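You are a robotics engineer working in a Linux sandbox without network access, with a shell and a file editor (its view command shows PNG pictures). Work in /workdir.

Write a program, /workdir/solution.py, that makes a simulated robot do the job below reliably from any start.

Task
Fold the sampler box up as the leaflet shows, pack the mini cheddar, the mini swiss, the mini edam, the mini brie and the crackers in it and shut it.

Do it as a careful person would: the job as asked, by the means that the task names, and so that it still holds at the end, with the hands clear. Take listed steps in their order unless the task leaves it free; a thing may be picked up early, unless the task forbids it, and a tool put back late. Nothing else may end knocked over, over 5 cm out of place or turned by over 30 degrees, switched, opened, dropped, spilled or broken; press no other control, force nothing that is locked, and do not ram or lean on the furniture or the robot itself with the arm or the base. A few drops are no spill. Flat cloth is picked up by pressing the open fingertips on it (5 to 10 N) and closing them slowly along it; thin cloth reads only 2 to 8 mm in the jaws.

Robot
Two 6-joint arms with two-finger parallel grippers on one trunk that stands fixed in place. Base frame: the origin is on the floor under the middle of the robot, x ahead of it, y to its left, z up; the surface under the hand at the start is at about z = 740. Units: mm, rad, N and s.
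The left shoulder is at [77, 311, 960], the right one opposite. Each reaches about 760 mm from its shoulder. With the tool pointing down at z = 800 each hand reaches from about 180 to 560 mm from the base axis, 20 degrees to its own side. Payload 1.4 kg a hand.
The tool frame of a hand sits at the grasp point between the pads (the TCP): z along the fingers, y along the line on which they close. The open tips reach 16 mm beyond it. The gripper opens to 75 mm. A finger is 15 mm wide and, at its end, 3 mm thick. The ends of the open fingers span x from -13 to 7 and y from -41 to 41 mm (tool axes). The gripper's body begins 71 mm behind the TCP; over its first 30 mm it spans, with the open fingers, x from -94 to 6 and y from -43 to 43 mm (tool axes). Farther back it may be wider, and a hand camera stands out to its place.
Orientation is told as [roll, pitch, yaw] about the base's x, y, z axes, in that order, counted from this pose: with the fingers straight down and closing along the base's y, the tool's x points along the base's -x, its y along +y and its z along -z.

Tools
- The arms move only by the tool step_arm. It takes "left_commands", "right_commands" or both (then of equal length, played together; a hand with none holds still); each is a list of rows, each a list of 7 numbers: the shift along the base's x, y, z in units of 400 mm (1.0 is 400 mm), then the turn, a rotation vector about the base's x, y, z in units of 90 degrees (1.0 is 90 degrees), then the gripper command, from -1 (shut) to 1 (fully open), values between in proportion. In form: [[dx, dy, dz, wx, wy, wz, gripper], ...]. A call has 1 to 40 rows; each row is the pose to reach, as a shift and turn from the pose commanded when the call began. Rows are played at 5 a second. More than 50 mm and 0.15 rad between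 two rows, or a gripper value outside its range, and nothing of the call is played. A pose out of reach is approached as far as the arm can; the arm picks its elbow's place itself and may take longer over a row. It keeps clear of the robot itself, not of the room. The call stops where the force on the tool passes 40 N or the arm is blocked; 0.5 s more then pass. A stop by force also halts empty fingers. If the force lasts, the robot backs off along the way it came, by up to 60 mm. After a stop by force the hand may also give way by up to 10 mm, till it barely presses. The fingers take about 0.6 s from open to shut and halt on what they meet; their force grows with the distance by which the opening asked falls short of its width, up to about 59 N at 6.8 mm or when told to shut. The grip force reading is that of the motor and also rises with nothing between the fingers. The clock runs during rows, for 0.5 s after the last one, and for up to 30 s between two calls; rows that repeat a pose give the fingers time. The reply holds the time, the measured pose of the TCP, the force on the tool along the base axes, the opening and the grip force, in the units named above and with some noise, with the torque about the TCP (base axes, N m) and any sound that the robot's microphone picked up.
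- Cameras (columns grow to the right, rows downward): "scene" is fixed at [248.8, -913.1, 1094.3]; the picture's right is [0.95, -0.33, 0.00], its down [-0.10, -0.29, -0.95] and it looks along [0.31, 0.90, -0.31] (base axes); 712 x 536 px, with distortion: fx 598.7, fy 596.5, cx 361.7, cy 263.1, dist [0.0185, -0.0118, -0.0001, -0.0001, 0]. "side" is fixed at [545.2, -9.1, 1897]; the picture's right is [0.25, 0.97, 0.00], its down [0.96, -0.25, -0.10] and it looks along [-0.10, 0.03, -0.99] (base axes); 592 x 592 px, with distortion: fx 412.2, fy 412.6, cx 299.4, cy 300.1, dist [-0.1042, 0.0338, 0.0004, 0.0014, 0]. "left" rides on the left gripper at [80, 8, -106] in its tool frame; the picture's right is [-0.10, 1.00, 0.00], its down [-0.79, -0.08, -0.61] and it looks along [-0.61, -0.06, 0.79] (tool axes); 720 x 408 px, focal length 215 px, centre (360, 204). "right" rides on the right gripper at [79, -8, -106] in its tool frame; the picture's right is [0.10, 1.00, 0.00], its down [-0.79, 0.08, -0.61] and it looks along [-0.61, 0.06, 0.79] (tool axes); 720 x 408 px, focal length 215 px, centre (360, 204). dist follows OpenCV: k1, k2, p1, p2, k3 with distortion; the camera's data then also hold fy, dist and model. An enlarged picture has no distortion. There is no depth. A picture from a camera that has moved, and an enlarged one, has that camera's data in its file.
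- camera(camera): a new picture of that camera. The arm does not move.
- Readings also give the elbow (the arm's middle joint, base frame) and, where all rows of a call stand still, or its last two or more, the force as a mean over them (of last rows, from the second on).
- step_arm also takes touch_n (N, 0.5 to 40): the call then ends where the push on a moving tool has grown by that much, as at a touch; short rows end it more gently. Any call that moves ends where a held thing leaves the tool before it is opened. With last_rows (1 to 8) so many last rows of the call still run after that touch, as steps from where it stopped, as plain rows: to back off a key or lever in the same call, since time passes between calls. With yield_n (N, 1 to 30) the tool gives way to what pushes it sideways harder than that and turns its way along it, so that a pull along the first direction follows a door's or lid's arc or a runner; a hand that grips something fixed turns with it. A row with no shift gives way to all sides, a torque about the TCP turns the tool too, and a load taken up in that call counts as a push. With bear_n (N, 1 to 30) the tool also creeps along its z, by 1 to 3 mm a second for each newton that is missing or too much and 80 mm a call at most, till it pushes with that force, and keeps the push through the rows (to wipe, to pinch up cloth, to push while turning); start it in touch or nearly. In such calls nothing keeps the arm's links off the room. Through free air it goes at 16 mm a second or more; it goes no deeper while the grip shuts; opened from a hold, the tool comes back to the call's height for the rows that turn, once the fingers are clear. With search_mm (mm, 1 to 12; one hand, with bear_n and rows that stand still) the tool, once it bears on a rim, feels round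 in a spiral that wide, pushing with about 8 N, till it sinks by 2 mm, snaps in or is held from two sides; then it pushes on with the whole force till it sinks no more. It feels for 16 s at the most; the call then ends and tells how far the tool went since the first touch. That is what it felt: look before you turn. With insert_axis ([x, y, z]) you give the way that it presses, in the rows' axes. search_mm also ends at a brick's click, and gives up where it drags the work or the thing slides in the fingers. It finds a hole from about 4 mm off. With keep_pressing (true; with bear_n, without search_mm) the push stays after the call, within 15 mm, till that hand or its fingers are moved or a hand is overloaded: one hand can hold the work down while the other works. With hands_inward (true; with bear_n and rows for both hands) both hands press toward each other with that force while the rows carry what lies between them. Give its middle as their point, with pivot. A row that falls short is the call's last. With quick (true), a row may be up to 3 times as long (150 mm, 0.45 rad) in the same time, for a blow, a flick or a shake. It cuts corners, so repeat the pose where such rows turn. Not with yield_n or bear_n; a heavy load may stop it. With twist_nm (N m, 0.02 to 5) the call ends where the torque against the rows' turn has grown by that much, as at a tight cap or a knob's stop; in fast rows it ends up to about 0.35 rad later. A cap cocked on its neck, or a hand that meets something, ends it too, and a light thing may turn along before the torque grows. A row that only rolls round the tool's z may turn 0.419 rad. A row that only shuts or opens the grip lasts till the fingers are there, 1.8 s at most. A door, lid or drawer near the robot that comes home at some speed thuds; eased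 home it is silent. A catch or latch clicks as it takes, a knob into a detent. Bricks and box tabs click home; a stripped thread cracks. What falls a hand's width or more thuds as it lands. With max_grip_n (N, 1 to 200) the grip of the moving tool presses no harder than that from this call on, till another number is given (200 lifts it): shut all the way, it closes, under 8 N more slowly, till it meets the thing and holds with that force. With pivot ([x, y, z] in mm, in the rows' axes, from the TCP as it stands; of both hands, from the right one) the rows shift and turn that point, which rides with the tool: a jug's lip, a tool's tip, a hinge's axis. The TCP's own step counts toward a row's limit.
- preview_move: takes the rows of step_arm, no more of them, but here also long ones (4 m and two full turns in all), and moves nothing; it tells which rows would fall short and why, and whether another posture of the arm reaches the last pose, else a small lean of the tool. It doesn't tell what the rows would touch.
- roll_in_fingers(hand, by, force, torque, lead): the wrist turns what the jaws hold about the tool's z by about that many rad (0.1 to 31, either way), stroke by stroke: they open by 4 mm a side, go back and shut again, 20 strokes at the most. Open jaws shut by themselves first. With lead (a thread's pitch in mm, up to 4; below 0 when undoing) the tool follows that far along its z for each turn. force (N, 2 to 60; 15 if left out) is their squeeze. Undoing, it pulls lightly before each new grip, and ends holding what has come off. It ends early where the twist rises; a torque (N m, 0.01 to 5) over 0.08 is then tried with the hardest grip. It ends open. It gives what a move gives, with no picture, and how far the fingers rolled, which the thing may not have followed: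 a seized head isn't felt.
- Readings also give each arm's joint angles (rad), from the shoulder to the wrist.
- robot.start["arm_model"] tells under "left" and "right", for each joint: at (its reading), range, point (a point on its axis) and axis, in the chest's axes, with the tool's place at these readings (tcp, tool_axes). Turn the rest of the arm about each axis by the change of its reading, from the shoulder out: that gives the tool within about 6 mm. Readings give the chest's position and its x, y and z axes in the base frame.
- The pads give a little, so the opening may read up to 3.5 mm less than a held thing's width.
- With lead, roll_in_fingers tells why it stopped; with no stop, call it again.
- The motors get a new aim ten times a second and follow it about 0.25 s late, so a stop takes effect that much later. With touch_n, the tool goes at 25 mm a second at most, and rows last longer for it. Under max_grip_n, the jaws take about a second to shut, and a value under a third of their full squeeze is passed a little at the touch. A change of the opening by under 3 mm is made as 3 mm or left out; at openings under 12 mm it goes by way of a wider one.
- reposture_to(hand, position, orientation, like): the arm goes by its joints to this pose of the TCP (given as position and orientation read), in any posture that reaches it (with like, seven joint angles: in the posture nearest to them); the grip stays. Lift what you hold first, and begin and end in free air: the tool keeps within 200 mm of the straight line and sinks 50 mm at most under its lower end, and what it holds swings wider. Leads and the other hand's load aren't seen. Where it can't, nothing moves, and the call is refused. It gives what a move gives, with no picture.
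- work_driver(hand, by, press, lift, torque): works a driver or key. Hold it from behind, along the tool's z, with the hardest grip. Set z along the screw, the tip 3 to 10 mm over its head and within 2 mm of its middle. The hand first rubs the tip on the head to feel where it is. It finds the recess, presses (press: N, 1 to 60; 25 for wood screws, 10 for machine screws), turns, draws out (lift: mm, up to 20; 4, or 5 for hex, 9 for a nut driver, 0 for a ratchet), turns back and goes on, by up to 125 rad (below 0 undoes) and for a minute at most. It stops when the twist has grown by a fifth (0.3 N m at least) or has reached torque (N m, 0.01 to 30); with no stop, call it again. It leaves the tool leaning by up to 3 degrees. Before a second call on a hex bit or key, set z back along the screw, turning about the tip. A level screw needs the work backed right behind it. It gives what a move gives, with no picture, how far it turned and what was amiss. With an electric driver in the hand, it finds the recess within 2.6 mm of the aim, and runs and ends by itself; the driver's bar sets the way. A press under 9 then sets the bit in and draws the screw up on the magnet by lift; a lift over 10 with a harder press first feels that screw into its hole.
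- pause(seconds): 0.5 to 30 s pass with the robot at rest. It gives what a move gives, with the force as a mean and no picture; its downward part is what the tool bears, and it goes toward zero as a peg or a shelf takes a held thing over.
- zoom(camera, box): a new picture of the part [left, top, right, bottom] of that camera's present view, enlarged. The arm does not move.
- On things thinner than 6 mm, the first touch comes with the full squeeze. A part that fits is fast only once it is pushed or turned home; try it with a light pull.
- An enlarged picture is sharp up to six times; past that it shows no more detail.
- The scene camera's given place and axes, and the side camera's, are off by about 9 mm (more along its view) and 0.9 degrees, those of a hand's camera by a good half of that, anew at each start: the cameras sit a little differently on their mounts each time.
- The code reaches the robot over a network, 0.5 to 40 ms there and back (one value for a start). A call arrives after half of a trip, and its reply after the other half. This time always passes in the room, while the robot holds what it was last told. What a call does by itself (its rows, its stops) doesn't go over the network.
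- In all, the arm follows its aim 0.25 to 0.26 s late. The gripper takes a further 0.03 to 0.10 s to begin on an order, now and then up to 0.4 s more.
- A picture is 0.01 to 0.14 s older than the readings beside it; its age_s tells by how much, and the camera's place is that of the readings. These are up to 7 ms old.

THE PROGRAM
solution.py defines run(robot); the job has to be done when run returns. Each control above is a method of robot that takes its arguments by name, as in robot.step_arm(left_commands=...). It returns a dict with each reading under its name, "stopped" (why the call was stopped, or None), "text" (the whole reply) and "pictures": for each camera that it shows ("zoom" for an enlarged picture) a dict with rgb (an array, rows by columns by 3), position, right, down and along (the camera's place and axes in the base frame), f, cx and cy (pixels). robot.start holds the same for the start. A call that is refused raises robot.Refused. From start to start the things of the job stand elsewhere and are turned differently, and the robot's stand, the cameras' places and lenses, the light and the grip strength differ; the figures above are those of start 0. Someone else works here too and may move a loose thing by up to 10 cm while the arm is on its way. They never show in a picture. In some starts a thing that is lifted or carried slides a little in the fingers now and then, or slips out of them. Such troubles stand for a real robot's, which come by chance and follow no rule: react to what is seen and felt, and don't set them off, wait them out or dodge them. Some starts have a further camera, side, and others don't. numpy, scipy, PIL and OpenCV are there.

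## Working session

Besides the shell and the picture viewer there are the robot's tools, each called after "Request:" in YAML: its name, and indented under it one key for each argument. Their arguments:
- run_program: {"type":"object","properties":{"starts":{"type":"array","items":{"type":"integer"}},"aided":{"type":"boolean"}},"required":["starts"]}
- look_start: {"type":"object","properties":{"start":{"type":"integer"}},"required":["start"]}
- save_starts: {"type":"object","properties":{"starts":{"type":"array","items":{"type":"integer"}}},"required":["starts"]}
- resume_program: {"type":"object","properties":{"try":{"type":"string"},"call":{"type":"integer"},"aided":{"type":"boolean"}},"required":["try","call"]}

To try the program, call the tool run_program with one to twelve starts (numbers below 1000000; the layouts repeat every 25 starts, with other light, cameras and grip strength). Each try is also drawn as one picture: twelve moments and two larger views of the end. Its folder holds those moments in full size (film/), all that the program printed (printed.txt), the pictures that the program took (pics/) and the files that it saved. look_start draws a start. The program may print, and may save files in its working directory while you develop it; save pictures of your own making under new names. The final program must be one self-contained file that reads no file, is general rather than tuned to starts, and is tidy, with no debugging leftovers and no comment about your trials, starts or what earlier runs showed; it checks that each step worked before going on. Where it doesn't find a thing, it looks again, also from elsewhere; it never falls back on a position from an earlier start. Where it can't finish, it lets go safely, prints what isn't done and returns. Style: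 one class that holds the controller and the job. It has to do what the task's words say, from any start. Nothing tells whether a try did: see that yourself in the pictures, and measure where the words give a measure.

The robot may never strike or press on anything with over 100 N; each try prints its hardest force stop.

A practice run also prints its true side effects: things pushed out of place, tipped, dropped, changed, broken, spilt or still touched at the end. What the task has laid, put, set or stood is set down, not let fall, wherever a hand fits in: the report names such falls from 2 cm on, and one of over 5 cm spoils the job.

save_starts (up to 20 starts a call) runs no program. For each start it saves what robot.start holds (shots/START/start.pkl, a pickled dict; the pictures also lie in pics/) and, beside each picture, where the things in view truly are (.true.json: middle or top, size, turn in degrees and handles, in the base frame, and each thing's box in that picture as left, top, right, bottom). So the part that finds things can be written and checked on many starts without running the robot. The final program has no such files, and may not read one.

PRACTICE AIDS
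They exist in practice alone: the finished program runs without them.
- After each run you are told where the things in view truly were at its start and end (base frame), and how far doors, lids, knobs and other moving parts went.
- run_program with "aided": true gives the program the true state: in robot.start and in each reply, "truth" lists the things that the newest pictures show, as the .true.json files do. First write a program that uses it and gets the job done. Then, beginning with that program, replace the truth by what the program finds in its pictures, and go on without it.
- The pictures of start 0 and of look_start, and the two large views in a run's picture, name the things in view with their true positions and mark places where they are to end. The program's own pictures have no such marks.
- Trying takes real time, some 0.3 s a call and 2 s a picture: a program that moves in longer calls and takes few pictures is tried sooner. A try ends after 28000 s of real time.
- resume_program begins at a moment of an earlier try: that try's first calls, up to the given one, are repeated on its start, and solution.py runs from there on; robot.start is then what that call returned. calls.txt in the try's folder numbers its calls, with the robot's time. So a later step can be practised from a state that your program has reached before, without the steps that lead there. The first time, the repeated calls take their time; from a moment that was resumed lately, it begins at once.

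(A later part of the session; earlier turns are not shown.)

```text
truly, at the end (base frame, mm): sampler box middle [396.0, 20.0, 741.0], turned -180.0 degrees; mini cheddar middle [400.0, 421.0, 751.0], turned -68.0 degrees; sampler box inside top [396.0, 18.0, 743.0], turned -180.0 degrees; mini swiss middle [438.0, -32.0, 754.0], turned 2.0 degrees; mini edam middle [352.0, 66.0, 754.0], turned 177.0 degrees; mini brie middle [585.0, 476.0, 751.0], turned -6.0 degrees; crackers middle [351.0, -27.0, 754.0], turned 0.0 degrees; sampler box lid flap middle [396.0, -305.0, 875.0], turned to 54.5 degrees (shut 90.0, open 0.0); sampler box right lid wing middle [303.0, -209.0, 830.0], turned to 88.7 degrees (shut 90.0, open 0.0); sampler box lid middle [396.0, -215.0, 810.0], turned to -2.0 degrees (shut 90.0, open 0.0); sampler box left lid wing middle [486.0, -209.0, 830.0], turned to 96.0 degrees (shut 90.0, open 0.0); sampler box wall top middle [396.0, 118.0, 795.0], turned to 80.8 degrees (shut 90.0, open 0.0); sampler box front wall middle [396.0, 122.0, 768.0], turned to 89.5 degrees (shut 90.0, open 0.0); sampler box inner wall middle [396.0, 115.0, 770.0], turned to 98.4 degrees (shut 90.0, open 0.0); sampler box right back ear middle [328.0, -80.0, 769.0], turned to 86.8 degrees (shut 90.0, open 0.0); sampler box back wall middle [396.0, -105.0, 754.0], turned to 28.5 degrees (shut 90.0, open 0.0)
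truly, parts that move: sampler box right back ear turns from 90 (shut) to 0 (open) degrees: 0 at the start, -53.2 to 172 on the way, 86.8 at the end; sampler box right front ear turns from 90 (shut) to 0 (open) degrees: -0 at the start, -47.2 to 172 on the way, 89.6 at the end; sampler box right side turns from 90 (shut) to 0 (open) degrees: 0 at the start, 0 to 153.4 on the way, 88.7 at the end; sampler box right lid wing turns from 90 (shut) to 0 (open) degrees: 0 at the start, 0 to 172 on the way, 88.7 at the end; sampler box back wall turns from 90 (shut) to 0 (open) degrees: -0 at the start, -0.3 to 57.5 on the way, 28.5 at the end; sampler box front wall turns from 90 (shut) to 0 (open) degrees: -0 at the start, -0.1 to 90.5 on the way, 89.5 at the end; sampler box wall top turns from 90 (shut) to 0 (open) degrees: -0 at the start, -0.6 to 104.5 on the way, 80.8 at the end; sampler box inner wall turns from 90 (shut) to 0 (open) degrees: 0 at the start, -0.1 to 110.6 on the way, 98.4 at the end
Setback: no way to find all the goods
Setback: no way to find all the goods

start 17: the program ran to its end; ended at 1938 s after 2336 calls; force stops 0; side effects: mini crackers broken; picture: runs/093_start17/film.png
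truly, at the start (base frame, mm): sampler box middle [493.0, -59.0, 741.0], turned 2.0 degrees; mini cheddar middle [388.0, 489.0, 751.0], turned -136.0 degrees; sampler box inside top [493.0, -57.0, 743.0], turned 2.0 degrees; mini swiss middle [461.0, -412.0, 751.0], turned 115.0 degrees; mini edam middle [411.0, 383.0, 751.0], turned 10.0 degrees; mini brie middle [535.0, 397.0, 751.0], turned 25.0 degrees; crackers middle [626.0, -411.0, 751.0], turned 2.0 degrees; sampler box left lid wing middle [372.0, 192.0, 741.0], turned to 0.0 degrees (shut 90.0, open 0.0); sampler box left back ear middle [366.0, 65.0, 741.0], turned to 0.0 degrees (shut 90.0, open 0.0); sampler box lid middle [485.0, 192.0, 741.0], turned to 0.0 degrees (shut 90.0, open 0.0); sampler box back wall middle [489.0, 69.0, 741.0], turned to -0.0 degrees (shut 90.0, open 0.0); sampler box lid flap middle [482.0, 310.0, 741.0], turned to 0.0 degrees (shut 90.0, open 0.0); sampler box left side middle [370.0, -63.0, 741.0], turned to 0.0 degrees (shut 90.0, open 0.0); sampler box right lid wing middle [598.0, 199.0, 741.0], turned to 0.0 degrees (shut 90.0, open 0.0); sampler box right back ear middle [612.0, 72.0, 741.0], turned to 0.0 degrees (shut 90.0, open 0.0); sampler box inner wall middle [499.0, -247.0, 741.0], turned to 0.0 degrees (shut 90.0, open 0.0)
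truly, at the end (base frame, mm): sampler box middle [398.0, -25.0, 741.0], turned 0.0 degrees; mini cheddar middle [388.0, 489.0, 751.0], turned -136.0 degrees; sampler box inside top [398.0, -23.0, 743.0], turned 0.0 degrees; mini swiss middle [438.0, 26.0, 754.0], turned 2.0 degrees; mini edam middle [353.0, 27.0, 754.0], turned 176.0 degrees; mini brie middle [454.0, 607.0, 751.0], turned 128.0 degrees; crackers middle [356.0, -72.0, 754.0], turned 1.0 degrees; sampler box lid flap middle [400.0, 296.0, 879.0], turned to 57.1 degrees (shut 90.0, open 0.0); sampler box left lid wing middle [310.0, 203.0, 832.0], turned to 95.4 degrees (shut 90.0, open 0.0); sampler box lid middle [400.0, 209.0, 812.0], turned to -1.8 degrees (shut 90.0, open 0.0); sampler box right lid wing middle [489.0, 201.0, 832.0], turned to 96.4 degrees (shut 90.0, open 0.0); sampler box wall top middle [397.0, -123.0, 795.0], turned to 81.5 degrees (shut 90.0, open 0.0); sampler box left front ear middle [329.0, -123.0, 769.0], turned to 89.6 degrees (shut 90.0, open 0.0); sampler box front wall middle [397.0, -127.0, 768.0], turned to 89.5 degrees (shut 90.0, open 0.0); sampler box inner wall middle [397.0, -120.0, 769.0], turned to 97.7 degrees (shut 90.0, open 0.0); sampler box left back ear middle [331.0, 75.0, 769.0], turned to 88.3 degrees (shut 90.0, open 0.0)
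truly, parts that move: sampler box left lid wing turns from 90 (shut) to 0 (open) degrees: 0 at the start, 0 to 172 on the way, 95.4 at the end; sampler box left back ear turns from 90 (shut) to 0 (open) degrees: 0 at the start, -56.7 to 172 on the way, 88.3 at the end; sampler box lid turns from 90 (shut) to 0 (open) degrees: 0 at the start, -1.8 to 8.1 on the way, -1.8 at the end; sampler box back wall turns from 90 (shut) to 0 (open) degrees: -0 at the start, -0.5 to 29.4 on the way, 29.4 at the end; sampler box lid flap turns from 90 (shut) to 0 (open) degrees: 0 at the start, 0 to 102.7 on the way, 57.1 at the end; sampler box left side turns from 90 (shut) to 0 (open) degrees: 0 at the start, 0 to 154.3 on the way, 88.8 at the end; sampler box right lid wing turns from 90 (shut) to 0 (open) degrees: 0 at the start, 0 to 172 on the way, 96.4 at the end; sampler box right back ear turns from 90 (shut) to 0 (open) degrees: 0 at the start, -76.9 to 172 on the way, 87.4 at the end
Setback: stopped in row 3 (left hand): the held thing left the tool; the commanded pose is now the measured one
Setback: the hand is held off its way
Setback: no way to fetch the swiss
Setback: no way to fetch the swiss
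Setback: no way to fetch the swiss
Setback: no way to fetch the swiss
Setback: no way to fetch the swiss

start 22: the program ran to its end; ended at 1762 s after 2310 calls; force stops 0; side effects: none; picture: runs/093_start22/film.png
truly, at the start (base frame, mm): sampler box middle [417.0, -21.0, 741.0], turned 174.0 degrees; mini cheddar middle [511.0, 260.0, 751.0], turned 85.0 degrees; sampler box inside top [417.0, -23.0, 743.0], turned 174.0 degrees; mini swiss middle [404.0, -555.0, 751.0], turned -16.0 degrees; mini edam middle [383.0, 271.0, 751.0], turned -17.0 degrees; mini brie middle [673.0, 206.0, 751.0], turned -32.0 degrees; crackers middle [508.0, -542.0, 751.0], turned 56.0 degrees; sampler box right front ear middle [307.0, 118.0, 741.0], turned to -0.0 degrees (shut 90.0, open 0.0); sampler box right side middle [294.0, -9.0, 741.0], turned to 0.0 degrees (shut 90.0, open 0.0); sampler box front wall middle [430.0, 107.0, 741.0], turned to -0.0 degrees (shut 90.0, open 0.0); sampler box wall top middle [432.0, 136.0, 741.0], turned to -0.0 degrees (shut 90.0, open 0.0); sampler box inner wall middle [435.0, 166.0, 741.0], turned to 0.0 degrees (shut 90.0, open 0.0); sampler box lid flap middle [380.0, -389.0, 741.0], turned to 0.0 degrees (shut 90.0, open 0.0); sampler box right back ear middle [282.0, -136.0, 741.0], turned to 0.0 degrees (shut 90.0, open 0.0); sampler box left front ear middle [552.0, 94.0, 741.0], turned to -0.0 degrees (shut 90.0, open 0.0); sampler box left side middle [539.0, -33.0, 741.0], turned to 0.0 degrees (shut 90.0, open 0.0)
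truly, at the end (base frame, mm): sampler box middle [381.0, 103.0, 741.0], turned 178.0 degrees; mini cheddar middle [393.0, 98.0, 754.0], turned 179.0 degrees; sampler box inside top [381.0, 102.0, 743.0], turned 178.0 degrees; mini swiss middle [420.0, 47.0, 754.0], turned -2.0 degrees; mini edam middle [335.0, 51.0, 754.0], turned 178.0 degrees; mini brie middle [423.0, 145.0, 754.0], turned -2.0 degrees; crackers middle [340.0, 142.0, 754.0], turned 0.0 degrees; sampler box wall top middle [384.0, 202.0, 795.0], turned to 80.7 degrees (shut 90.0, open 0.0); sampler box right front ear middle [317.0, 204.0, 769.0], turned to 89.6 degrees (shut 90.0, open 0.0); sampler box front wall middle [385.0, 205.0, 768.0], turned to 89.5 degrees (shut 90.0, open 0.0); sampler box inner wall middle [384.0, 198.0, 770.0], turned to 98.4 degrees (shut 90.0, open 0.0); sampler box lid flap middle [376.0, -62.0, 981.0], turned to 60.2 degrees (shut 90.0, open 0.0); sampler box lid middle [376.0, -58.0, 872.0], turned to 35.4 degrees (shut 90.0, open 0.0); sampler box right side middle [284.0, 107.0, 768.0], turned to 88.8 degrees (shut 90.0, open 0.0); sampler box right lid wing middle [286.0, -35.0, 880.0], turned to 92.1 degrees (shut 90.0, open 0.0); sampler box left lid wing middle [468.0, -41.0, 880.0], turned to 93.2 degrees (shut 90.0, open 0.0)
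truly, parts that move: sampler box right front ear turns from 90 (shut) to 0 (open) degrees: -0 at the start, -73.9 to 172 on the way, 89.6 at the end; sampler box right side turns from 90 (shut) to 0 (open) degrees: 0 at the start, 0 to 160 on the way, 88.8 at the end; sampler box front wall turns from 90 (shut) to 0 (open) degrees: -0 at the start, -0.1 to 90.5 on the way, 89.5 at the end; sampler box wall top turns from 90 (shut) to 0 (open) degrees: -0 at the start, -0.1 to 103 on the way, 80.7 at the end; sampler box inner wall turns from 90 (shut) to 0 (open) degrees: 0 at the start, 0 to 108.5 on the way, 98.4 at the end; sampler box lid flap turns from 90 (shut) to 0 (open) degrees: 0 at the start, 0 to 104.7 on the way, 60.2 at the end; sampler box right back ear turns from 90 (shut) to 0 (open) degrees: 0 at the start, -73.9 to 172 on the way, 87.7 at the end; sampler box left front ear turns from 90 (shut) to 0 (open) degrees: -0 at the start, -68.3 to 172 on the way, 89.6 at the end
Setback: the cheddar has moved
Setback: no way to fetch the crackers
Setback: no way to fetch the crackers
Setback: no way to fetch the crackers
Setback: no way to fetch the crackers
Setback: no way to fetch the crackers
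```

```bash
cd /workdir; for s in 0 1; do echo "=== $s"; uniq runs/093_start$s/log.txt | cut -c1-330 | awk '!/SETBACK/ || n++<4' | head -50 | tail -n +2; done
```

```text
=== 0
   ->
@64 t=70 lift the side+ 3.3 r2.3 alo=0,fli=1,pit=15
   -> s+=22 nip2:60 nip2:48
@109 t=111 fold the side+ 3.3 l2.8 alo=0,fli=1,ske=0,lea=28,pit=-15 | r2.5 spo=[-55__70],hea=72,pit=0
   -> (456,5,148) off [ 3.5  1.  -0.8] s+=87 fe+=-39 be+=-38
@175 t=163 move the swiss 4.6 r3.7 pla=[_347_-406____0],gri=[1_0] | r5.3 pla=[_395_-456____1],gri=[1_0]
   -> [fix r [1 4 0]]
@216 t=194 move the cheddar 4.5 l5.3 pla=[360_291__-2],gri=[-1__0] | l5.0 pla=[412_414___2],gri=[-1__0]
   ->
@249 t=222 make way to lift the side- 4.8 l2.7 alo=40,fli=-1,pit=0
   ->
@280 t=247 lift the side- 1.6 l3.1 alo=-80,fli=1,pit=15
   -> (394,30,182) off [-8.  -2.   1.1] s-=16 nip2:49 nip2:48
@323 t=284 fold the side- 1.7 l1.8 alo=-40,fli=1,ske=0,lea=5,pit=30 | r2.8 spo=[20_70],hea=24,pit=0
   -> s-=80 fe-=-34 be-=-36
@405 t=342 fold the front ear- 2.7 l0.9 lea=10,pit=-15,fli=-1,ske=0 | r0.9 spo=[__50_-115],hea=96,pit=30
   SETBACK 458 arm has no room for its move fold_ear/finish/withdraw/follow/follow/play [458 right hand would fall short: row 1, 2, 3, 4, 5 (row 1: the arm would meet the robot's body; short by 31.0 mm and 0.087 rad; another posture of the arm reaches the last po]
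   SETBACK 463 arm has no room for its move observe/stand_by/travel/play [459 right hand would fall short: row 1, 2, 3, 4 (row 1: the arm would meet the robot's body; short by 38.0 mm and 0.105 rad; another posture of the arm reaches the last pose)] [460 right hand would fall short: row 1, 2, 3, 4, 5, 6, 7, 8, 9, 10, 11, 12, 13,
   SETBACK 468 arm has no room for its move observe/stand_by/travel/play [464 right hand would fall short: row 1, 2, 3, 4 (row 1: the arm would meet the robot's body; short by 42.0 mm and 0.122 rad; another posture of the arm reaches the last pose)] [465 right hand would fall short: row 1, 2, 3, 4, 5, 6, 7, 8, 9, 10, 11, 12, 13,
   SETBACK 473 arm has no room for its move observe/stand_by/travel/play [469 right hand would fall short: row 1, 2, 3, 4 (row 1: the arm would meet the robot's body; short by 42.0 mm and 0.122 rad; another posture of the arm reaches the last pose)] [470 right hand would fall short: row 1, 2, 3, 4, 5, 6, 7, 8, 9, 10, 11, 12, 13,
END Stuck('too many setbacks')
end t=384 calls=872 cpu=37 mb=274
=== 1
   ->
@64 t=71 lift the side+ 2.7 l1.1 alo=0,fli=1,pit=0
   -> s+=18 nip2:54 nip2:49
@103 t=107 fold the side+ 2.7 l2.6 alo=-40,fli=1,ske=0,lea=28,pit=-15 | r4.9 spo=[-20__70],hea=168,pit=30
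   -> s+=78 fe+=-22 be+=-22
@159 t=155 make way to lift the side- 4.6 r2.8 alo=40,fli=1,pit=15
   -> [settle 3]
@198 t=185 move the crackers 4.7 r3.9 pla=[_482_-387___-7],gri=[1_0] | r4.4 pla=[_479_-436___-2],gri=[1_0]
   ->
@243 t=221 move the swiss 4.6 r5.8 pla=[_366_-400___-2],gri=[1_0] | r5.2 pla=[_374_-496____1],gri=[1_0]
   SETBACK 268 row 3 (right): held thing left tool bring_box/set_aside/relocate/carry/follow/follow/play [268 STOP row 3 (right): held thing left tool]
   ->
     goods: swiss off 8
@278 t=251 move the swiss 4.5 r5.8 pla=[_359_-396___-2],gri=[1_0] | r5.2 pla=[_374_-496____1],gri=[1_0]
   ->
@319 t=285 make way to fold the side+ 4.8 r2.5 alo=40,fli=1,pit=0
   -> (428,29,180) off [-3.5 -0.8  0.5]
@352 t=313 fold the side+ 2.7 r3.1 alo=40,fli=1,ske=0,lea=28,pit=30 | l2.5 spo=[-55_-70],hea=96,pit=0
   SETBACK 376 held off its way fold/follow/follow
   ->
@392 t=349 make way to lift the side- 4.7 l2.5 alo=40,fli=-1,pit=0
   ->
@421 t=373 lift the side- 1.5 l1.9 alo=-80,fli=1,pit=0
   -> (408,69,179) off [ 8.  0. -1.] nip0:32 nip0:32 [454 STOP row 5 (left): blocked ] nip0:38 [462 STOP row 5 (left): blocked ] nip0:0
@472 t=427 lift the side- 1.4 l2.5 alo=-40,fli=1,pit=15
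   -> (414,71,178) off [ 6.5  2.  -0.6] nip0:41 nip0:15 [515 STOP row 5 (left): blocked ] nip0:41 [523 STOP row 5 (left): blocked ] nip0:38
@533 t=485 lift the side- 1.4 l2.3 alo=-40,fli=-1,pit=-15
   -> (404,75,179) off [-10.5   4.    0.5] s-=19 nip2:56 nip2:49
@578 t=525 fold the side- 1.4 l2.1 alo=-40,fli=-1,ske=0,lea=5,pit=-15 | r1.0 spo=[55_35],hea=24,pit=-15
   -> (398,74,180) off [-5.5 -1.5  1. ] s-=78 fe-=-10 be-=-8
@644 t=580 make way to fold the front ear- 4.8 r3.0 alo=40,fli=1,pit=0
   ->
@677 t=607 fold the front ear- 3.0 l1.0 lea=10,pit=-15,fli=-1,ske=0 | r2.3 spo=[__50_-115],hea=72,pit=30
   SETBACK 691 box has moved fold_ear/begin/arrive/confirm/confirm
   SETBACK 705 arm has no room for its move observe/stand_by/travel/play [695 STOP row 8 (right): blocked ] [696 left hand would fall short: row 3, 4, 5, 6, 7, 8, 9, 10, 11, 12, 13, 14, 15, 16, 17, 18, 19, 20, 21 (row 3: joint 3, 4 at its end (1 is at the shoulder); short by 17.0 mm] [699 right hand would fall short: row 7 (row 
END Stuck('too many setbacks')
end t=640 calls=1382 cpu=79 mb=289
```

```bash
cd /workdir; cat > dev/sm.py <<'E'
"""Compact log: steps that went without trouble are left out. python sm.py RUN [start...] [-from N]"""
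import sys,glob,re
a=sys.argv[1:]; since=0
if '-from' in a: i=a.index('-from'); since=int(a[i+1]); a=a[:i]
for d in sorted(glob.glob(f'/workdir/runs/{a[0]}_*'),key=lambda d:int(d.split('start')[-1])):
    if a[1:] and d.split('start')[-1] not in a[1:]: continue
    print('==',d.split('/')[-1]); B=re.split(r'\n(?=@|END|end )',open(d+'/log.txt').read().strip()); lab=lambda b:(re.match(r'@\d+ t=\d+ (.*?) -?(\d+\.\d|inf)',b) or [0,b])[1]
    L=[lab(b) for b in B]; last=None
    for i,b in enumerate(B):
        n=re.match(r'@(\d+)',b)
        if n and int(n[1])<since: continue
        b=re.sub(r' ?\[(settle [0-6]|fix [^]]*\]|\d+ heard[^]]*|\d+ STOP row \d+ \(\w+\): held thing left tool)\]|\n +goods: \d views(?=\n|$)','',b)
        again=L[i] in L[i+1:] and not L[i].startswith(('make way','move'))
        if again or re.search('SETBACK|WRONG|lost|TRUE|tilt|STOP|tight|^END|^end|settle|inf',b):
            k=re.sub(r'@\d+ t=\d+','',b)
            if k!=last: print(' '.join(l.strip()[:230] for l in b.split('\n')[:5]).replace('  ',' '))
            last=k
E
python dev/sm.py 093 2 3 5 9
```

```text
== 093_start2
@254 t=216 lift the side- 1.6 l3.2 alo=-80,fli=1,pit=15 -> nip0:38 nip0:33 nip0:37 nip0:16
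@313 t=269 lift the side- 1.6 l1.2 alo=-80,fli=-1,pit=0 SETBACK 350 row 10 (left): 40 N lift/follow/follow/play nip0:54 [350 STOP row 10 (left): 40 N ] -> s-=11
@936 t=755 make way to lift the inner wall 4.6 r4.5 alo=40,fli=1,pit=15 -> [settle 7]
@973 t=784 lift the inner wall 2.2 l0.9 alo=0,fli=1,pit=30 -> inner=10 nip0:57 nip0:48
@1415 t=1118 lift the wing+ 0.8 r1.0 alo=220,fli=1,pit=0 -> (413,95,179) off [-4.  0.5 0.5] w+=22 [1442 STOP row 5 (right): blocked ] nip2:55 [1450 STOP row 6 (right): blocked ] nip2:45
@1458 t=1156 fold the wing+ 1.5 r1.0 alo=289,fli=-1,ske=0,lea=15,pit=0 | l4.9 spo=[-20_181],hea=0,pit=30 -> w+=86 TRUE (412,97,179)
@1516 t=1203 fold the wing+ 1.9 l0.9 alo=220,fli=-1,ske=0,lea=28,pit=30 | r2.7 spo=[-20_321],hea=192,pit=30 -> w+=65
@1606 t=1263 fold the wing+ 1.3 r0.9 alo=266,fli=1,ske=0,lea=28,pit=30 | l2.5 spo=[-55_181],hea=72,pit=30 SETBACK 1636 held off its way fold/follow/follow -> w+=87
@1652 t=1302 fold the wing+ -0.0 r1.0 alo=312,fli=1,ske=0,lea=28,pit=15 | l2.2 spo=[-20_181],hea=336,pit=30 -> w+=64
@1738 t=1360 fold the wing+ -0.4 r1.0 alo=312,fli=-1,ske=15,lea=28,pit=0 | l3.8 spo=[-20_216],hea=0,pit=30 SETBACK 1770 held off its way fold/follow/follow -> w+=87
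@1821 t=1436 fold the wing+ -0.1 l0.9 alo=220,fli=-1,ske=0,lea=15,pit=30 | r3.9 spo=[-20_321],hea=168,pit=30 -> w+=70
END Stuck('fold the wing+')
end t=1626 calls=2031 cpu=185 mb=314
== 093_start3
@412 t=346 fold the front ear- 2.6 l0.9 lea=0,pit=0,fli=-1,ske=0 | r0.9 spo=[__50_-115],hea=96,pit=30 -> s-=88 fe-=90 goods: cheddar off 10 WRONG cheddar [ 2.1 -10.  0.8]
@482 t=403 fold the back ear- 1.9 r0.8 lea=0,pit=-15,fli=1,ske=0 | l0.9 spo=[_50_115],hea=96,pit=30 SETBACK 492 arm has no room for its move fold_ear/begin/follow/follow/play [492 left hand would fall short: row 9 (row 9: the arm would meet the robot's body; short by 30.0 mm and 0.087 rad; no clear posture reaches the last pose -> [497 left hand would fall short: row 3 (row 3: the arm would meet the robot's body; short by 22.0 mm and 0.07 rad; another posture of the arm reaches the last pose)] goods: cheddar off 8
@600 t=496 fold the back ear+ 2.0 r1.1 lea=0,pit=30,fli=1,ske=0 | l1.5 spo=[__0_-20],hea=96,pit=0 -> be+=86
@822 t=664 lift the inner wall 2.8 l1.4 alo=0,fli=1,pit=30 -> (448,114,180) off [2. 4.3 0.1] inner=6 nip4:55 nip4:50 goods: WRONG cheddar [ 3.1 -6.  0.8]
@982 t=794 raise the front wall 3.9 l3.0 alo=15,fli=1,lea=35,pit=0 | r4.2 spo=[25_40],hea=192,pit=30 -> front=36 goods: 4 views WRONG cheddar [ 6.1 -2. -0.2]
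@1201 t=956 lift the wing- 2.1 r2.6 alo=289,fli=1,pit=0 -> (414,102,173) off [-9.  4. -5.3] [settle 11] nip4:26 nip4:0 nip4:0 nip4:0
@1262 t=1014 lift the wing- 1.9 r2.5 alo=243,fli=-1,pit=0 -> (412,104,171) off [-2.  2. -2.6] nip4:13 nip4:6 nip4:0 nip4:0
@1479 t=1195 lift the wing+ 1.5 r1.4 alo=220,fli=1,pit=0 -> (420,103,178) off [-3. -5.5 -2.4] nip4:41 nip4:0 [1520 STOP row 9 (right): blocked ] nip4:0 nip4:0
@1581 t=1286 fold the wing+ 1.3 r1.0 alo=266,fli=-1,ske=15,lea=28,pit=0 | l2.9 spo=[-20_181],hea=336,pit=30 -> w+=75
@1645 t=1337 fold the wing+ 1.9 l0.9 alo=220,fli=-1,ske=0,lea=28,pit=30 | r3.0 spo=[-20_321],hea=192,pit=30 ->
@1739 t=1399 fold the wing+ 1.3 r0.9 alo=312,fli=1,ske=0,lea=28,pit=30 | l3.5 spo=[-20_216],hea=48,pit=30 SETBACK 1773 held off its way fold/follow/follow -> w+=95
@2221 t=1793 pack the brie 4.1 l2.6 pla=[533_458___2],gri=[_1_15] | l1.6 pla=[441_-28___6],gri=[_1_15] -> goods: 10 views swiss off 8 WRONG swiss [ -3.9  -5.2 -167.2]
@2277 t=1846 pack the cheddar 4.0 l3.7 pla=[411_416_-20],gri=[-1_15] | l1.4 pla=[411__20___3],gri=[-1_15] -> goods: 13 views swiss off 7 WRONG swiss [ 1.1 -0.2 154.8]
@2333 t=1903 shut the lid 3.3 r1.6 alo=62,fli=-1,ske=0,lea=55,pit=20 | l3.9 til=38,spi=315,ske=0 | l2.5 alo=-50,fli=1,sla=36,pit=0 | r2.3 til=48,spi=270,ske=0 -> (404,19,178) off [ 3.5 -2.8 -1.3] inner=71 back=82 lid=59 flap=39 fe+=83 be+=72 fe-=82 be-=82 top=58 TRUE fe+=90 TRUE inner=179 TRUE be+=89 TRUE be-=89 goods: 16 views brie lost crackers off 547 edam off 15 swiss off 8 cheddar off 22 WRONG cheddar [ 8.9 -17.2 -24.7] WRONG edam [ 9.5 -6.1 6.3] WRONG crackers [ 445.7 -317.2  0.8]
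@2488 t=2034 fold the back ear+ -inf SETBACK 2520 no way to fold back ear+ -> TRUE fe+=90 TRUE inner=179 TRUE be+=89 goods: 16 views brie lost cheddar off 8 WRONG crackers [ 445.7 -316.2  -1.2] WRONG cheddar [ 13.9 -23.2  6.3] WRONG edam [ 9.5 -8.1 3.3]
@2520 t=2069 fold the back ear+ -inf SETBACK 2552 no way to fold back ear+ -> TRUE fe+=90 TRUE inner=179 TRUE be+=89 goods: 16 views brie lost WRONG crackers [ 445.7 -316.2  -1.2] WRONG cheddar [ 15.9 -23.2  7.3] WRONG edam [ 5.5 -3.1 7.3]
@2552 t=2104 fold the back ear+ -inf SETBACK 2584 no way to fold back ear+ -> TRUE fe+=90 TRUE inner=179 TRUE be+=89 goods: 16 views brie lost WRONG crackers [ 445.7 -316.2  -1.2] WRONG cheddar [ 16.9 -24.2  8.3] WRONG edam [ 5.5 -3.1 7.3]
@2584 t=2139 fold the back ear+ -inf SETBACK 2616 no way to fold back ear+ -> TRUE fe+=90 TRUE inner=179 TRUE be+=89 goods: 16 views brie lost WRONG crackers [ 445.7 -316.2  -1.2] WRONG cheddar [ 21.9 -28.2 -13.7]
@2616 t=2174 fold the back ear+ -inf SETBACK 2648 no way to fold back ear+ -> TRUE fe+=90 TRUE inner=179 TRUE be+=89 goods: 16 views brie lost WRONG crackers [ 445.7 -316.2  -1.2] WRONG cheddar [ 17.9 -23.2  0.3] WRONG edam [ 5.5 -5.1 7.3]
@2648 t=2208 fold the back ear+ -inf
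END Stuck('fold the back ear+')
end t=2208 calls=2680 cpu=249 mb=678
== 093_start5
@64 t=68 lift the side+ 2.7 l1.9 alo=-80,fli=-1,pit=0 -> (434,52,189) off [-4.  1.  0.5] s+=15 nip2:55 [99 STOP row 7 (left): blocked ] nip2:50
@224 t=194 lift the side- 1.7 l1.4 alo=-80,fli=-1,pit=0 -> (396,31,182) off [-6. -0.5 1.6] [249 STOP row 5 (left): blocked ] nip4:28 [257 STOP row 6 (left): blocked ] nip4:0 [265 STOP row 7 (left): blocked ] nip4:0 [273 STOP row 7 (left): blocked ] nip4:0
@466 t=398 fold the back ear- 2.6 r0.9 lea=0,pit=-15,fli=1,ske=0 | l0.9 spo=[_50_115],hea=96,pit=30 -> be-=88 [settle 10]
@637 t=532 fold the back ear+ 1.8 r1.2 lea=10,pit=15,fli=1,ske=-15 | l1.2 spo=[__0_-20],hea=72,pit=0 SETBACK 648 row 8 (left): 40 N fold_ear/begin/follow/follow/play [648 STOP row 8 (left): 40 N ] ->
@658 t=550 fold the back ear+ 1.5 l0.8 lea=20,pit=30,fli=-1,ske=0 | r0.8 spo=[-50_115],hea=0,pit=-15 SETBACK 671 row 9 (right): 75 N fold_ear/begin/follow/follow/play [671 STOP row 9 (right): 75 N ] -> (442,27,182) off [8.5 8. 3. ] s-=68 be-=68
@907 t=738 move the cheddar 4.3 l5.8 pla=[359_328___2],gri=[1_0] | l5.0 pla=[317_566__-1],gri=[1_0] SETBACK 916 cheddar has moved bring_box/set_aside/relocate/carry/arrive/confirm/confirm -> goods: cheddar off 71
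@953 t=777 lift the inner wall 2.7 l1.3 alo=0,fli=1,pit=30 -> (441,115,180) off [-3.5 5.5 1. ] inner=9 nip4:55 nip4:16 nip4:52
@1152 t=930 roll the front wall 3.6 l1.6 alo=0,fli=1,lea=45,pit=0 | r1.7 spo=[_0_60],hea=48,pit=0 SETBACK 1212 held off its way roll/follow/follow -> front=52 inner=22 s+=83
@1507 t=1198 fold the wing- 1.9 r1.0 alo=243,fli=1,ske=0,lea=5,pit=0 | l1.3 spo=[_55_181],hea=96,pit=30 -> w-=85
@1976 t=1557 pack the edam 4.2 l5.3 pla=[411_474___0],gri=[_1_15] | l1.8 pla=[441__69___6],gri=[_1_15] SETBACK 1997 row 6 (left): 40 N pack/carry/follow/follow/play [1997 STOP row 6 (left): 40 N ] ->
@2007 t=1577 pack the edam 4.2 l5.3 pla=[410_472___0],gri=[_1_15] | l1.8 pla=[441__69___6],gri=[_1_15] -> w-=112 TRUE w-=98
@2054 t=1610 pack the swiss 4.4 r4.0 pla=[_460_-452____3],gri=[-1__0] | r1.8 pla=[359__69___3],gri=[-1__0] -> w-=96 [settle 8] goods: 16 views swiss lost
@2101 t=1678 find all the goods -inf SETBACK 2133 no way to find all goods -> goods: 16 views swiss lost
@2133 t=1710 find all the goods -inf SETBACK 2165 no way to find all goods -> goods: 16 views swiss lost
@2165 t=1740 find all the goods -inf
END Stuck('find all the goods')
end t=1740 calls=2197 cpu=144 mb=673
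== 093_start9
@216 t=187 lift the side- 1.5 l2.2 alo=-80,fli=1,pit=15 -> (380,28,185) off [-20.  -4.  3.9] nip4:12 nip4:5 nip4:0 nip4:5
@873 t=713 lift the inner wall 3.3 l1.1 alo=22,fli=1,pit=15 -> (428,110,181) off [ 0. -4.5 0.1] inner=8 nip0:60 nip0:53
@1046 t=849 roll the front wall 3.6 l2.3 alo=0,fli=1,lea=45,pit=0 | r3.2 spo=[25_60],hea=168,pit=30 SETBACK 1116 row 2 (right): 40 N roll/follow/follow/play [1116 STOP row 2 (right): 40 N ] -> front=89 inner=100 s+=88 top=80
@1389 t=1114 lift the flap 3.7 r4.1 alo=32,fli=-1,pit=0 -> (418,102,183) off [-2.  4.  0.2] flap=12 nip0:54 nip0:43
@1774 t=1414 pack the swiss 4.3 r2.3 pla=[_409_-430____2],gri=[-1__0] | r1.6 pla=[359__66___3],gri=[-1__0] SETBACK 1799 row 8 (right): held thing left tool pack/carry/set_down/travel/play -> goods: swiss off 77
@1883 t=1531 pack the brie 3.8 l1.1 pla=[550_331___2],gri=[_1_15] | l1.4 pla=[442__67___6],gri=[_1_15] SETBACK 1916 held off its way pack/carry/approach/approach [settle 14] -> goods: 13 views
@1986 t=1638 pack the cheddar 4.1 l3.8 pla=[496_469_-14],gri=[-1__0] | l1.2 pla=[412__19___3],gri=[-1__0] SETBACK 2037 row 10 (left): held thing left tool pack/carry/set_down/travel/play -> goods: 16 views swiss lost cheddar off 105
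@2047 t=1698 find all the goods -inf SETBACK 2081 no way to find all goods -> goods: 16 views swiss lost
@2081 t=1729 find all the goods -inf SETBACK 2113 no way to find all goods -> goods: 16 views swiss lost
@2113 t=1761 find all the goods -inf
END Stuck('find all the goods')
end t=1761 calls=2145 cpu=169 mb=671
```

```bash
cd /workdir; python dev/sm.py 093 11 16 17 22; cat runs/093_*/log.txt | grep -o "nip[0-9]:[0-9]*" | awk -F: '{k=$1; n[k]++; if($2>=40) g[k]++} END{for(k in n) print k,n[k],g[k]}'
```

```text
== 093_start11
@64 t=68 lift the side+ 2.7 r1.3 alo=80,fli=-1,pit=0 -> s+=15 nip2:55 [97 STOP row 5 (right): blocked ] [99 STOP row 8 (right): blocked ] nip2:48
@107 t=110 fold the side+ 2.8 r1.1 alo=40,fli=-1,ske=0,lea=28,pit=-15 | l2.6 spo=[-55_-35],hea=96,pit=0 SETBACK 145 held off its way fold/follow/follow -> (420,5,194) off [ 6.5 -0.5 1.5] s+=46
@403 t=322 fold the front ear- 3.1 l1.1 lea=0,pit=0,fli=-1,ske=0 | r1.4 spo=[__50_-115],hea=96,pit=30 -> fe-=86 [settle 8]
@714 t=554 move the brie 4.6 l4.6 pla=[380_342___3],gri=[-1__0] | l4.8 pla=[412_414___2],gri=[-1__0] SETBACK 723 brie has moved bring_box/set_aside/relocate/carry/arrive/confirm/confirm -> goods: brie off 87
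@766 t=589 lift the inner wall 2.8 l1.4 alo=0,fli=1,pit=30 -> inner=10 nip4:53 nip4:48
@1060 t=805 roll the front wall 3.5 l2.0 alo=0,fli=1,lea=45,pit=0 | r1.5 spo=[_0_60],hea=48,pit=0 -> front=89 inner=100 s+=88 top=80
@1160 t=874 press the tabs home 4.5 l2.9 alo=0,fli=1,ske=0 ->
@1195 t=898 press the tabs home 4.2 l4.9 alo=40,fli=-1,ske=0 ->
@1261 t=944 lift the wing- 1.9 r2.4 alo=312,fli=1,pit=0 -> (417,108,173) off [-8.5 8.5 -5.9] inner=95 nip4:0 nip4:0 nip4:0 nip4:0
@1355 t=1023 roll the front wall 2.8 l4.5 alo=25,fli=1,lea=40,pit=0 | r3.6 spo=[25_60],hea=168,pit=30 SETBACK 1407 held off its way roll/follow/follow -> inner=54
@1423 t=1068 roll the front wall 2.5 l5.7 alo=-25,fli=1,lea=45,pit=15 | r3.7 spo=[-25__60],hea=192,pit=30 -> front=90 inner=95 top=76 TRUE inner=178
@1497 t=1121 lift the wing- 1.8 r1.9 alo=220,fli=1,pit=-15 -> (420,110,178) off [-2.5 2. -2.6] inner=81 fe+=79 fe-=79 w-=13 top=65 TRUE fe+=90 TRUE inner=177 TRUE fe-=90 [settle 7] nip4:41 nip4:37
@1540 t=1159 roll the front wall 1.5 l2.2 alo=-25,fli=1,lea=35,pit=0 | r1.2 spo=[_0_40],hea=24,pit=0 -> inner=100 fe+=90 fe-=90 top=80
@1721 t=1297 roll the front wall 1.1 l2.5 alo=50,fli=1,lea=40,pit=15 | r1.3 spo=[25_40],hea=216,pit=30 SETBACK 1773 held off its way roll/follow/follow ->
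@1789 t=1342 roll the front wall 0.9 l1.7 alo=25,fli=1,lea=45,pit=30 | r1.8 spo=[_0_60],hea=120,pit=15 SETBACK 1833 row 2 (left): 43 N roll/follow/follow/play [1833 STOP row 2 (left): 43 N ] -> (414,102,181) off [-6. -6. 3.] inner=55
END Stuck('roll the front wall')
end t=1385 calls=1857 cpu=110 mb=294
== 093_start16
@64 t=69 lift the side+ 2.9 r2.9 alo=-40,fli=1,pit=30 -> (462,38,169) off [-14.5  3.2  2. ] s+=6 nip2:41 nip2:34 nip2:32 [117 STOP row 8 (right): blocked ] nip2:24
@814 t=667 lift the inner wall 2.6 l1.1 alo=0,fli=1,pit=30 -> inner=7 nip0:55 nip0:48
@1225 t=978 roll the front wall 3.6 l2.3 alo=0,fli=1,lea=45,pit=0 | r3.3 spo=[25_60],hea=168,pit=30 -> front=89 inner=96 top=76 TRUE inner=179
@1332 t=1058 lift the wing- 1.9 r2.3 alo=312,fli=1,pit=0 -> (431,96,180) off [ 3.5 -2.  0.6] nip0:24 nip0:28 nip0:21 nip0:23
@1391 t=1112 lift the wing- 1.8 r2.6 alo=243,fli=1,pit=-15 -> (429,97,177) off [-2.  0.5 -2.9] inner=94 TRUE inner=179 nip2:22 nip2:0 nip2:17 nip2:0
@1452 t=1171 lift the wing- 2.1 r2.8 alo=266,fli=-1,pit=15 -> inner=99 nip0:0 nip0:10 nip0:28 nip0:28
@1513 t=1226 lift the wing- 2.1 r2.5 alo=289,fli=1,pit=0 -> [1538 STOP row 5 (right): blocked ] nip4:3 nip4:0 [1554 STOP row 6 (right): blocked ] nip4:0 nip4:0
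@1572 t=1285 lift the wing- 2.1 r2.1 alo=312,fli=-1,pit=0 -> s+=90 w-=18 [1597 STOP row 5 (right): blocked ] nip0:49 [1605 STOP row 5 (right): blocked ] nip0:41
@1903 t=1542 raise the lid 4.3 r2.1 fli=1,pit=0,alo=270 | l4.0 spo=[50__0],hea=96,pit=0 -> w+=89
@2001 t=1623 fold the back wall 4.0 r2.1 alo=0,fli=-1,ske=0,lea=45,pit=0 | l2.2 spo=[__0_-50],hea=0,pit=30 -> (433,89,177) off [ 1.5 -2.7 -0.4] back=33 TRUE (432,93,177)
@2092 t=1689 fetch the crackers 2.3 l1.9 goa=[547_130_-39],til=55,spi=0 -> goods: crackers off 12
@2413 t=1972 pack the swiss 4.1 r1.7 pla=[_544_-447___-2],gri=[_1_15] | r1.8 pla=[441_-28___6],gri=[_1_15] -> goods: 16 views swiss lost
@2467 t=2038 find all the goods -inf SETBACK 2499 no way to find all goods -> goods: 16 views swiss lost
@2499 t=2069 find all the goods -inf SETBACK 2531 no way to find all goods -> goods: 16 views swiss lost
@2531 t=2100 find all the goods -inf
END Stuck('find all the goods')
end t=2100 calls=2563 cpu=200 mb=683
== 093_start17
@169 t=156 move the edam 4.4 l4.2 pla=[411_386___0],gri=[1_0] | l2.7 pla=[513_511__-1],gri=[1_0] SETBACK 194 row 3 (left): held thing left tool bring_box/set_aside/relocate/carry/follow/follow/play ->
@286 t=240 lift the side+ 1.5 r2.6 alo=-80,fli=-1,pit=15 -> nip0:42 nip0:42 nip0:38 nip0:34
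@341 t=291 lift the side+ 1.5 r1.3 alo=-80,fli=1,pit=0 -> [360 STOP row 5 (right): blocked ] nip4:9 [368 STOP row 6 (right): blocked ] nip4:0 [376 STOP row 6 (right): blocked ] nip4:0 [384 STOP row 6 (right): blocked ] nip4:0
@394 t=351 lift the side+ 1.5 l3.0 alo=80,fli=1,pit=30 -> (402,-30,359) off [4. 4. 0.5] nip0:43 nip0:43 nip0:41 nip0:37
@455 t=405 lift the side+ 1.5 r2.8 alo=-40,fli=-1,pit=30 -> [480 STOP row 5 (right): blocked ] nip4:12 nip4:0 [496 STOP row 7 (right): blocked ] nip4:0 [504 STOP row 7 (right): blocked ] nip4:4
@1020 t=865 lift the inner wall 2.7 r1.2 alo=0,fli=-1,pit=30 -> inner=9 nip4:51 nip4:48
@1489 t=1227 lift the wing+ 2.0 l2.3 alo=312,fli=1,pit=0 -> w+=4 nip0:33 nip0:27 nip0:27 nip0:24
@1694 t=1418 fold the wing- 1.3 r0.8 alo=220,fli=1,ske=0,lea=28,pit=30 | l0.8 spo=[_20_321],hea=336,pit=30 -> (428,-98,3) off [ 9. -2.  1.2] w-=76
@1766 t=1473 fold the wing- 1.6 l1.0 alo=312,fli=1,ske=0,lea=28,pit=0 | r3.6 spo=[_20_181],hea=192,pit=30 SETBACK 1792 held off its way fold/follow/follow -> w-=96
@2150 t=1776 pack the swiss 4.1 r4.1 pla=[_476_-434___-2],gri=[_1_15] | r1.7 pla=[440__29___0],gri=[_1_15] -> goods: 16 views swiss off 127 WRONG swiss [-88.1 90.5 -76. ]
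@2195 t=1844 fetch the swiss -inf SETBACK 2227 no way to fetch swiss pack/relocate -> goods: 13 views WRONG swiss [-90.1 89.5 -73. ]
@2227 t=1869 fetch the swiss -inf SETBACK 2254 no way to fetch swiss pack/relocate -> goods: 10 views swiss off 11 WRONG swiss [-85.1 79.5 98. ]
@2254 t=1886 fetch the swiss -inf SETBACK 2274 no way to fetch swiss pack/relocate -> goods: 13 views WRONG swiss [-81.1 80.5 139. ]
@2274 t=1911 fetch the swiss -inf SETBACK 2301 no way to fetch swiss pack/relocate -> goods: 7 views WRONG swiss [-83.1 80.5 96. ]
@2301 t=1921 fetch the swiss -inf SETBACK 2316 no way to fetch swiss pack/relocate -> goods: 10 views WRONG swiss [-83.1 80.5 94. ]
@2316 t=1938 fetch the swiss -inf
END Stuck('fetch the swiss')
end t=1938 calls=2336 cpu=176 mb=671
== 093_start22
@64 t=67 lift the side+ 2.3 l1.2 alo=-80,fli=-1,pit=0 -> (410,-21,174) off [-3.5 2.  0.5] s+=15 nip2:55 [93 STOP row 7 (left): blocked ] nip2:49
@220 t=188 move the cheddar 4.4 l4.3 pla=[510_257___1],gri=[1_0] | l2.5 pla=[535_455__-1],gri=[1_0] SETBACK 229 cheddar has moved bring_box/set_aside/relocate/carry/arrive/confirm/confirm -> goods: cheddar off 74
@768 t=605 lift the inner wall 2.7 l1.2 alo=0,fli=1,pit=30 -> (444,113,180) off [0. 3.5 0.5] inner=10 nip4:56 nip4:53
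@1097 t=844 lift the wing- 2.1 r2.6 alo=289,fli=1,pit=0 -> w-=13 nip0:52 nip0:39
@1251 t=969 lift the wing+ 0.5 r1.7 alo=243,fli=1,pit=-15 -> w+=12 nip4:46 nip4:41
@1325 t=1034 fold the wing+ 1.2 r1.0 alo=312,fli=-1,ske=0,lea=15,pit=0 | l2.9 spo=[-20_181],hea=336,pit=30 -> (392,109,191) off [-25.  5.5 12.4] w+=52
@1693 t=1293 fold the back wall 3.9 r2.0 alo=0,fli=-1,ske=0,lea=45,pit=0 | l2.6 spo=[__0_-50],hea=0,pit=30 -> back=31 w-=106 TRUE w-=96
@1887 t=1438 pack the swiss 4.2 r5.3 pla=[_398_-557____0],gri=[_1_15] | r1.9 pla=[442_-28___6],gri=[_1_15] -> goods: swiss off 10 WRONG swiss [ 8.5 -7.8 179.5]
@1922 t=1467 move the brie 3.4 l1.6 pla=[673_202__-1],gri=[_1_38] | l1.5 pla=[559_274___2],gri=[_1_38] -> [settle 7] goods: WRONG swiss [  7.5  -1.8 -158.5]
@1967 t=1502 pack the brie 4.2 l2.5 pla=[559_269___2],gri=[_1_15] | l1.8 pla=[441__68___6],gri=[_1_15] -> goods: 4 views swiss off 8 WRONG swiss [ 11.5  -8.8 -174.5]
@2008 t=1534 pack the cheddar 4.0 l2.6 pla=[533_455__-1],gri=[-1__0] | l1.0 pla=[412__21___3],gri=[-1__0] -> goods: 10 views swiss off 21 WRONG swiss [  1.5  9.2 -176.5]
@2057 t=1586 shut the lid 3.3 r1.8 alo=62,fli=-1,ske=0,lea=55,pit=20 | l4.3 til=48,spi=315,ske=0 | l2.3 alo=-50,fli=1,sla=36,pit=0 | r2.3 til=38,spi=270,ske=0 -> (379,101,178) off [-21.5 79.  -2.5] inner=76 back=42 lid=36 fe+=84 fe-=83 top=61 TRUE fe+=90 TRUE inner=179 [2199 STOP row 15 (left): blocked] goods: 10 views crackers off 88 edam off 81 swiss off 75 brie off 77 cheddar off 76 WRONG swiss [  3.5  8.2 -178.9] WRONG crackers [ 0.4 7.1 26.1]
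@2211 t=1707 fetch the crackers -inf SETBACK 2235 no way to fetch crackers bring_box/set_aside/relocate -> TRUE inner=179 TRUE fe+=90 goods: 7 views WRONG swiss [ -0.5  9.2 -178.9] WRONG crackers [ 0.4 7.1 27.1]
@2235 t=1718 fetch the crackers -inf SETBACK 2250 no way to fetch crackers bring_box/set_aside/relocate -> be-=84 TRUE inner=179 TRUE fe+=90 goods: 7 views WRONG swiss [  1.5  9.2 -177.9] WRONG crackers [ 0.4 8.1 27.1]
@2250 t=1729 fetch the crackers -inf SETBACK 2265 no way to fetch crackers bring_box/set_aside/relocate -> TRUE inner=179 TRUE fe+=90 goods: 7 views WRONG swiss [ 3.5  7.2 178.1] WRONG crackers [ 0.4 7.1 30.1]
@2265 t=1740 fetch the crackers -inf SETBACK 2280 no way to fetch crackers bring_box/set_aside/relocate -> TRUE inner=179 TRUE fe+=90 goods: 7 views WRONG swiss [ 3.5  6.2 178.1] WRONG crackers [ 0.4 6.1 28.1]
@2280 t=1751 fetch the crackers -inf SETBACK 2295 no way to fetch crackers bring_box/set_aside/relocate -> TRUE inner=179 TRUE fe+=90 goods: 7 views WRONG swiss [  2.5  8.2 -179.9] WRONG crackers [ 0.4 7.1 29.1]
@2295 t=1762 fetch the crackers -inf
END Stuck('fetch the crackers')
end t=1762 calls=2310 cpu=163 mb=481
nip4 71 34
nip0 72 42
nip2 63 52
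```

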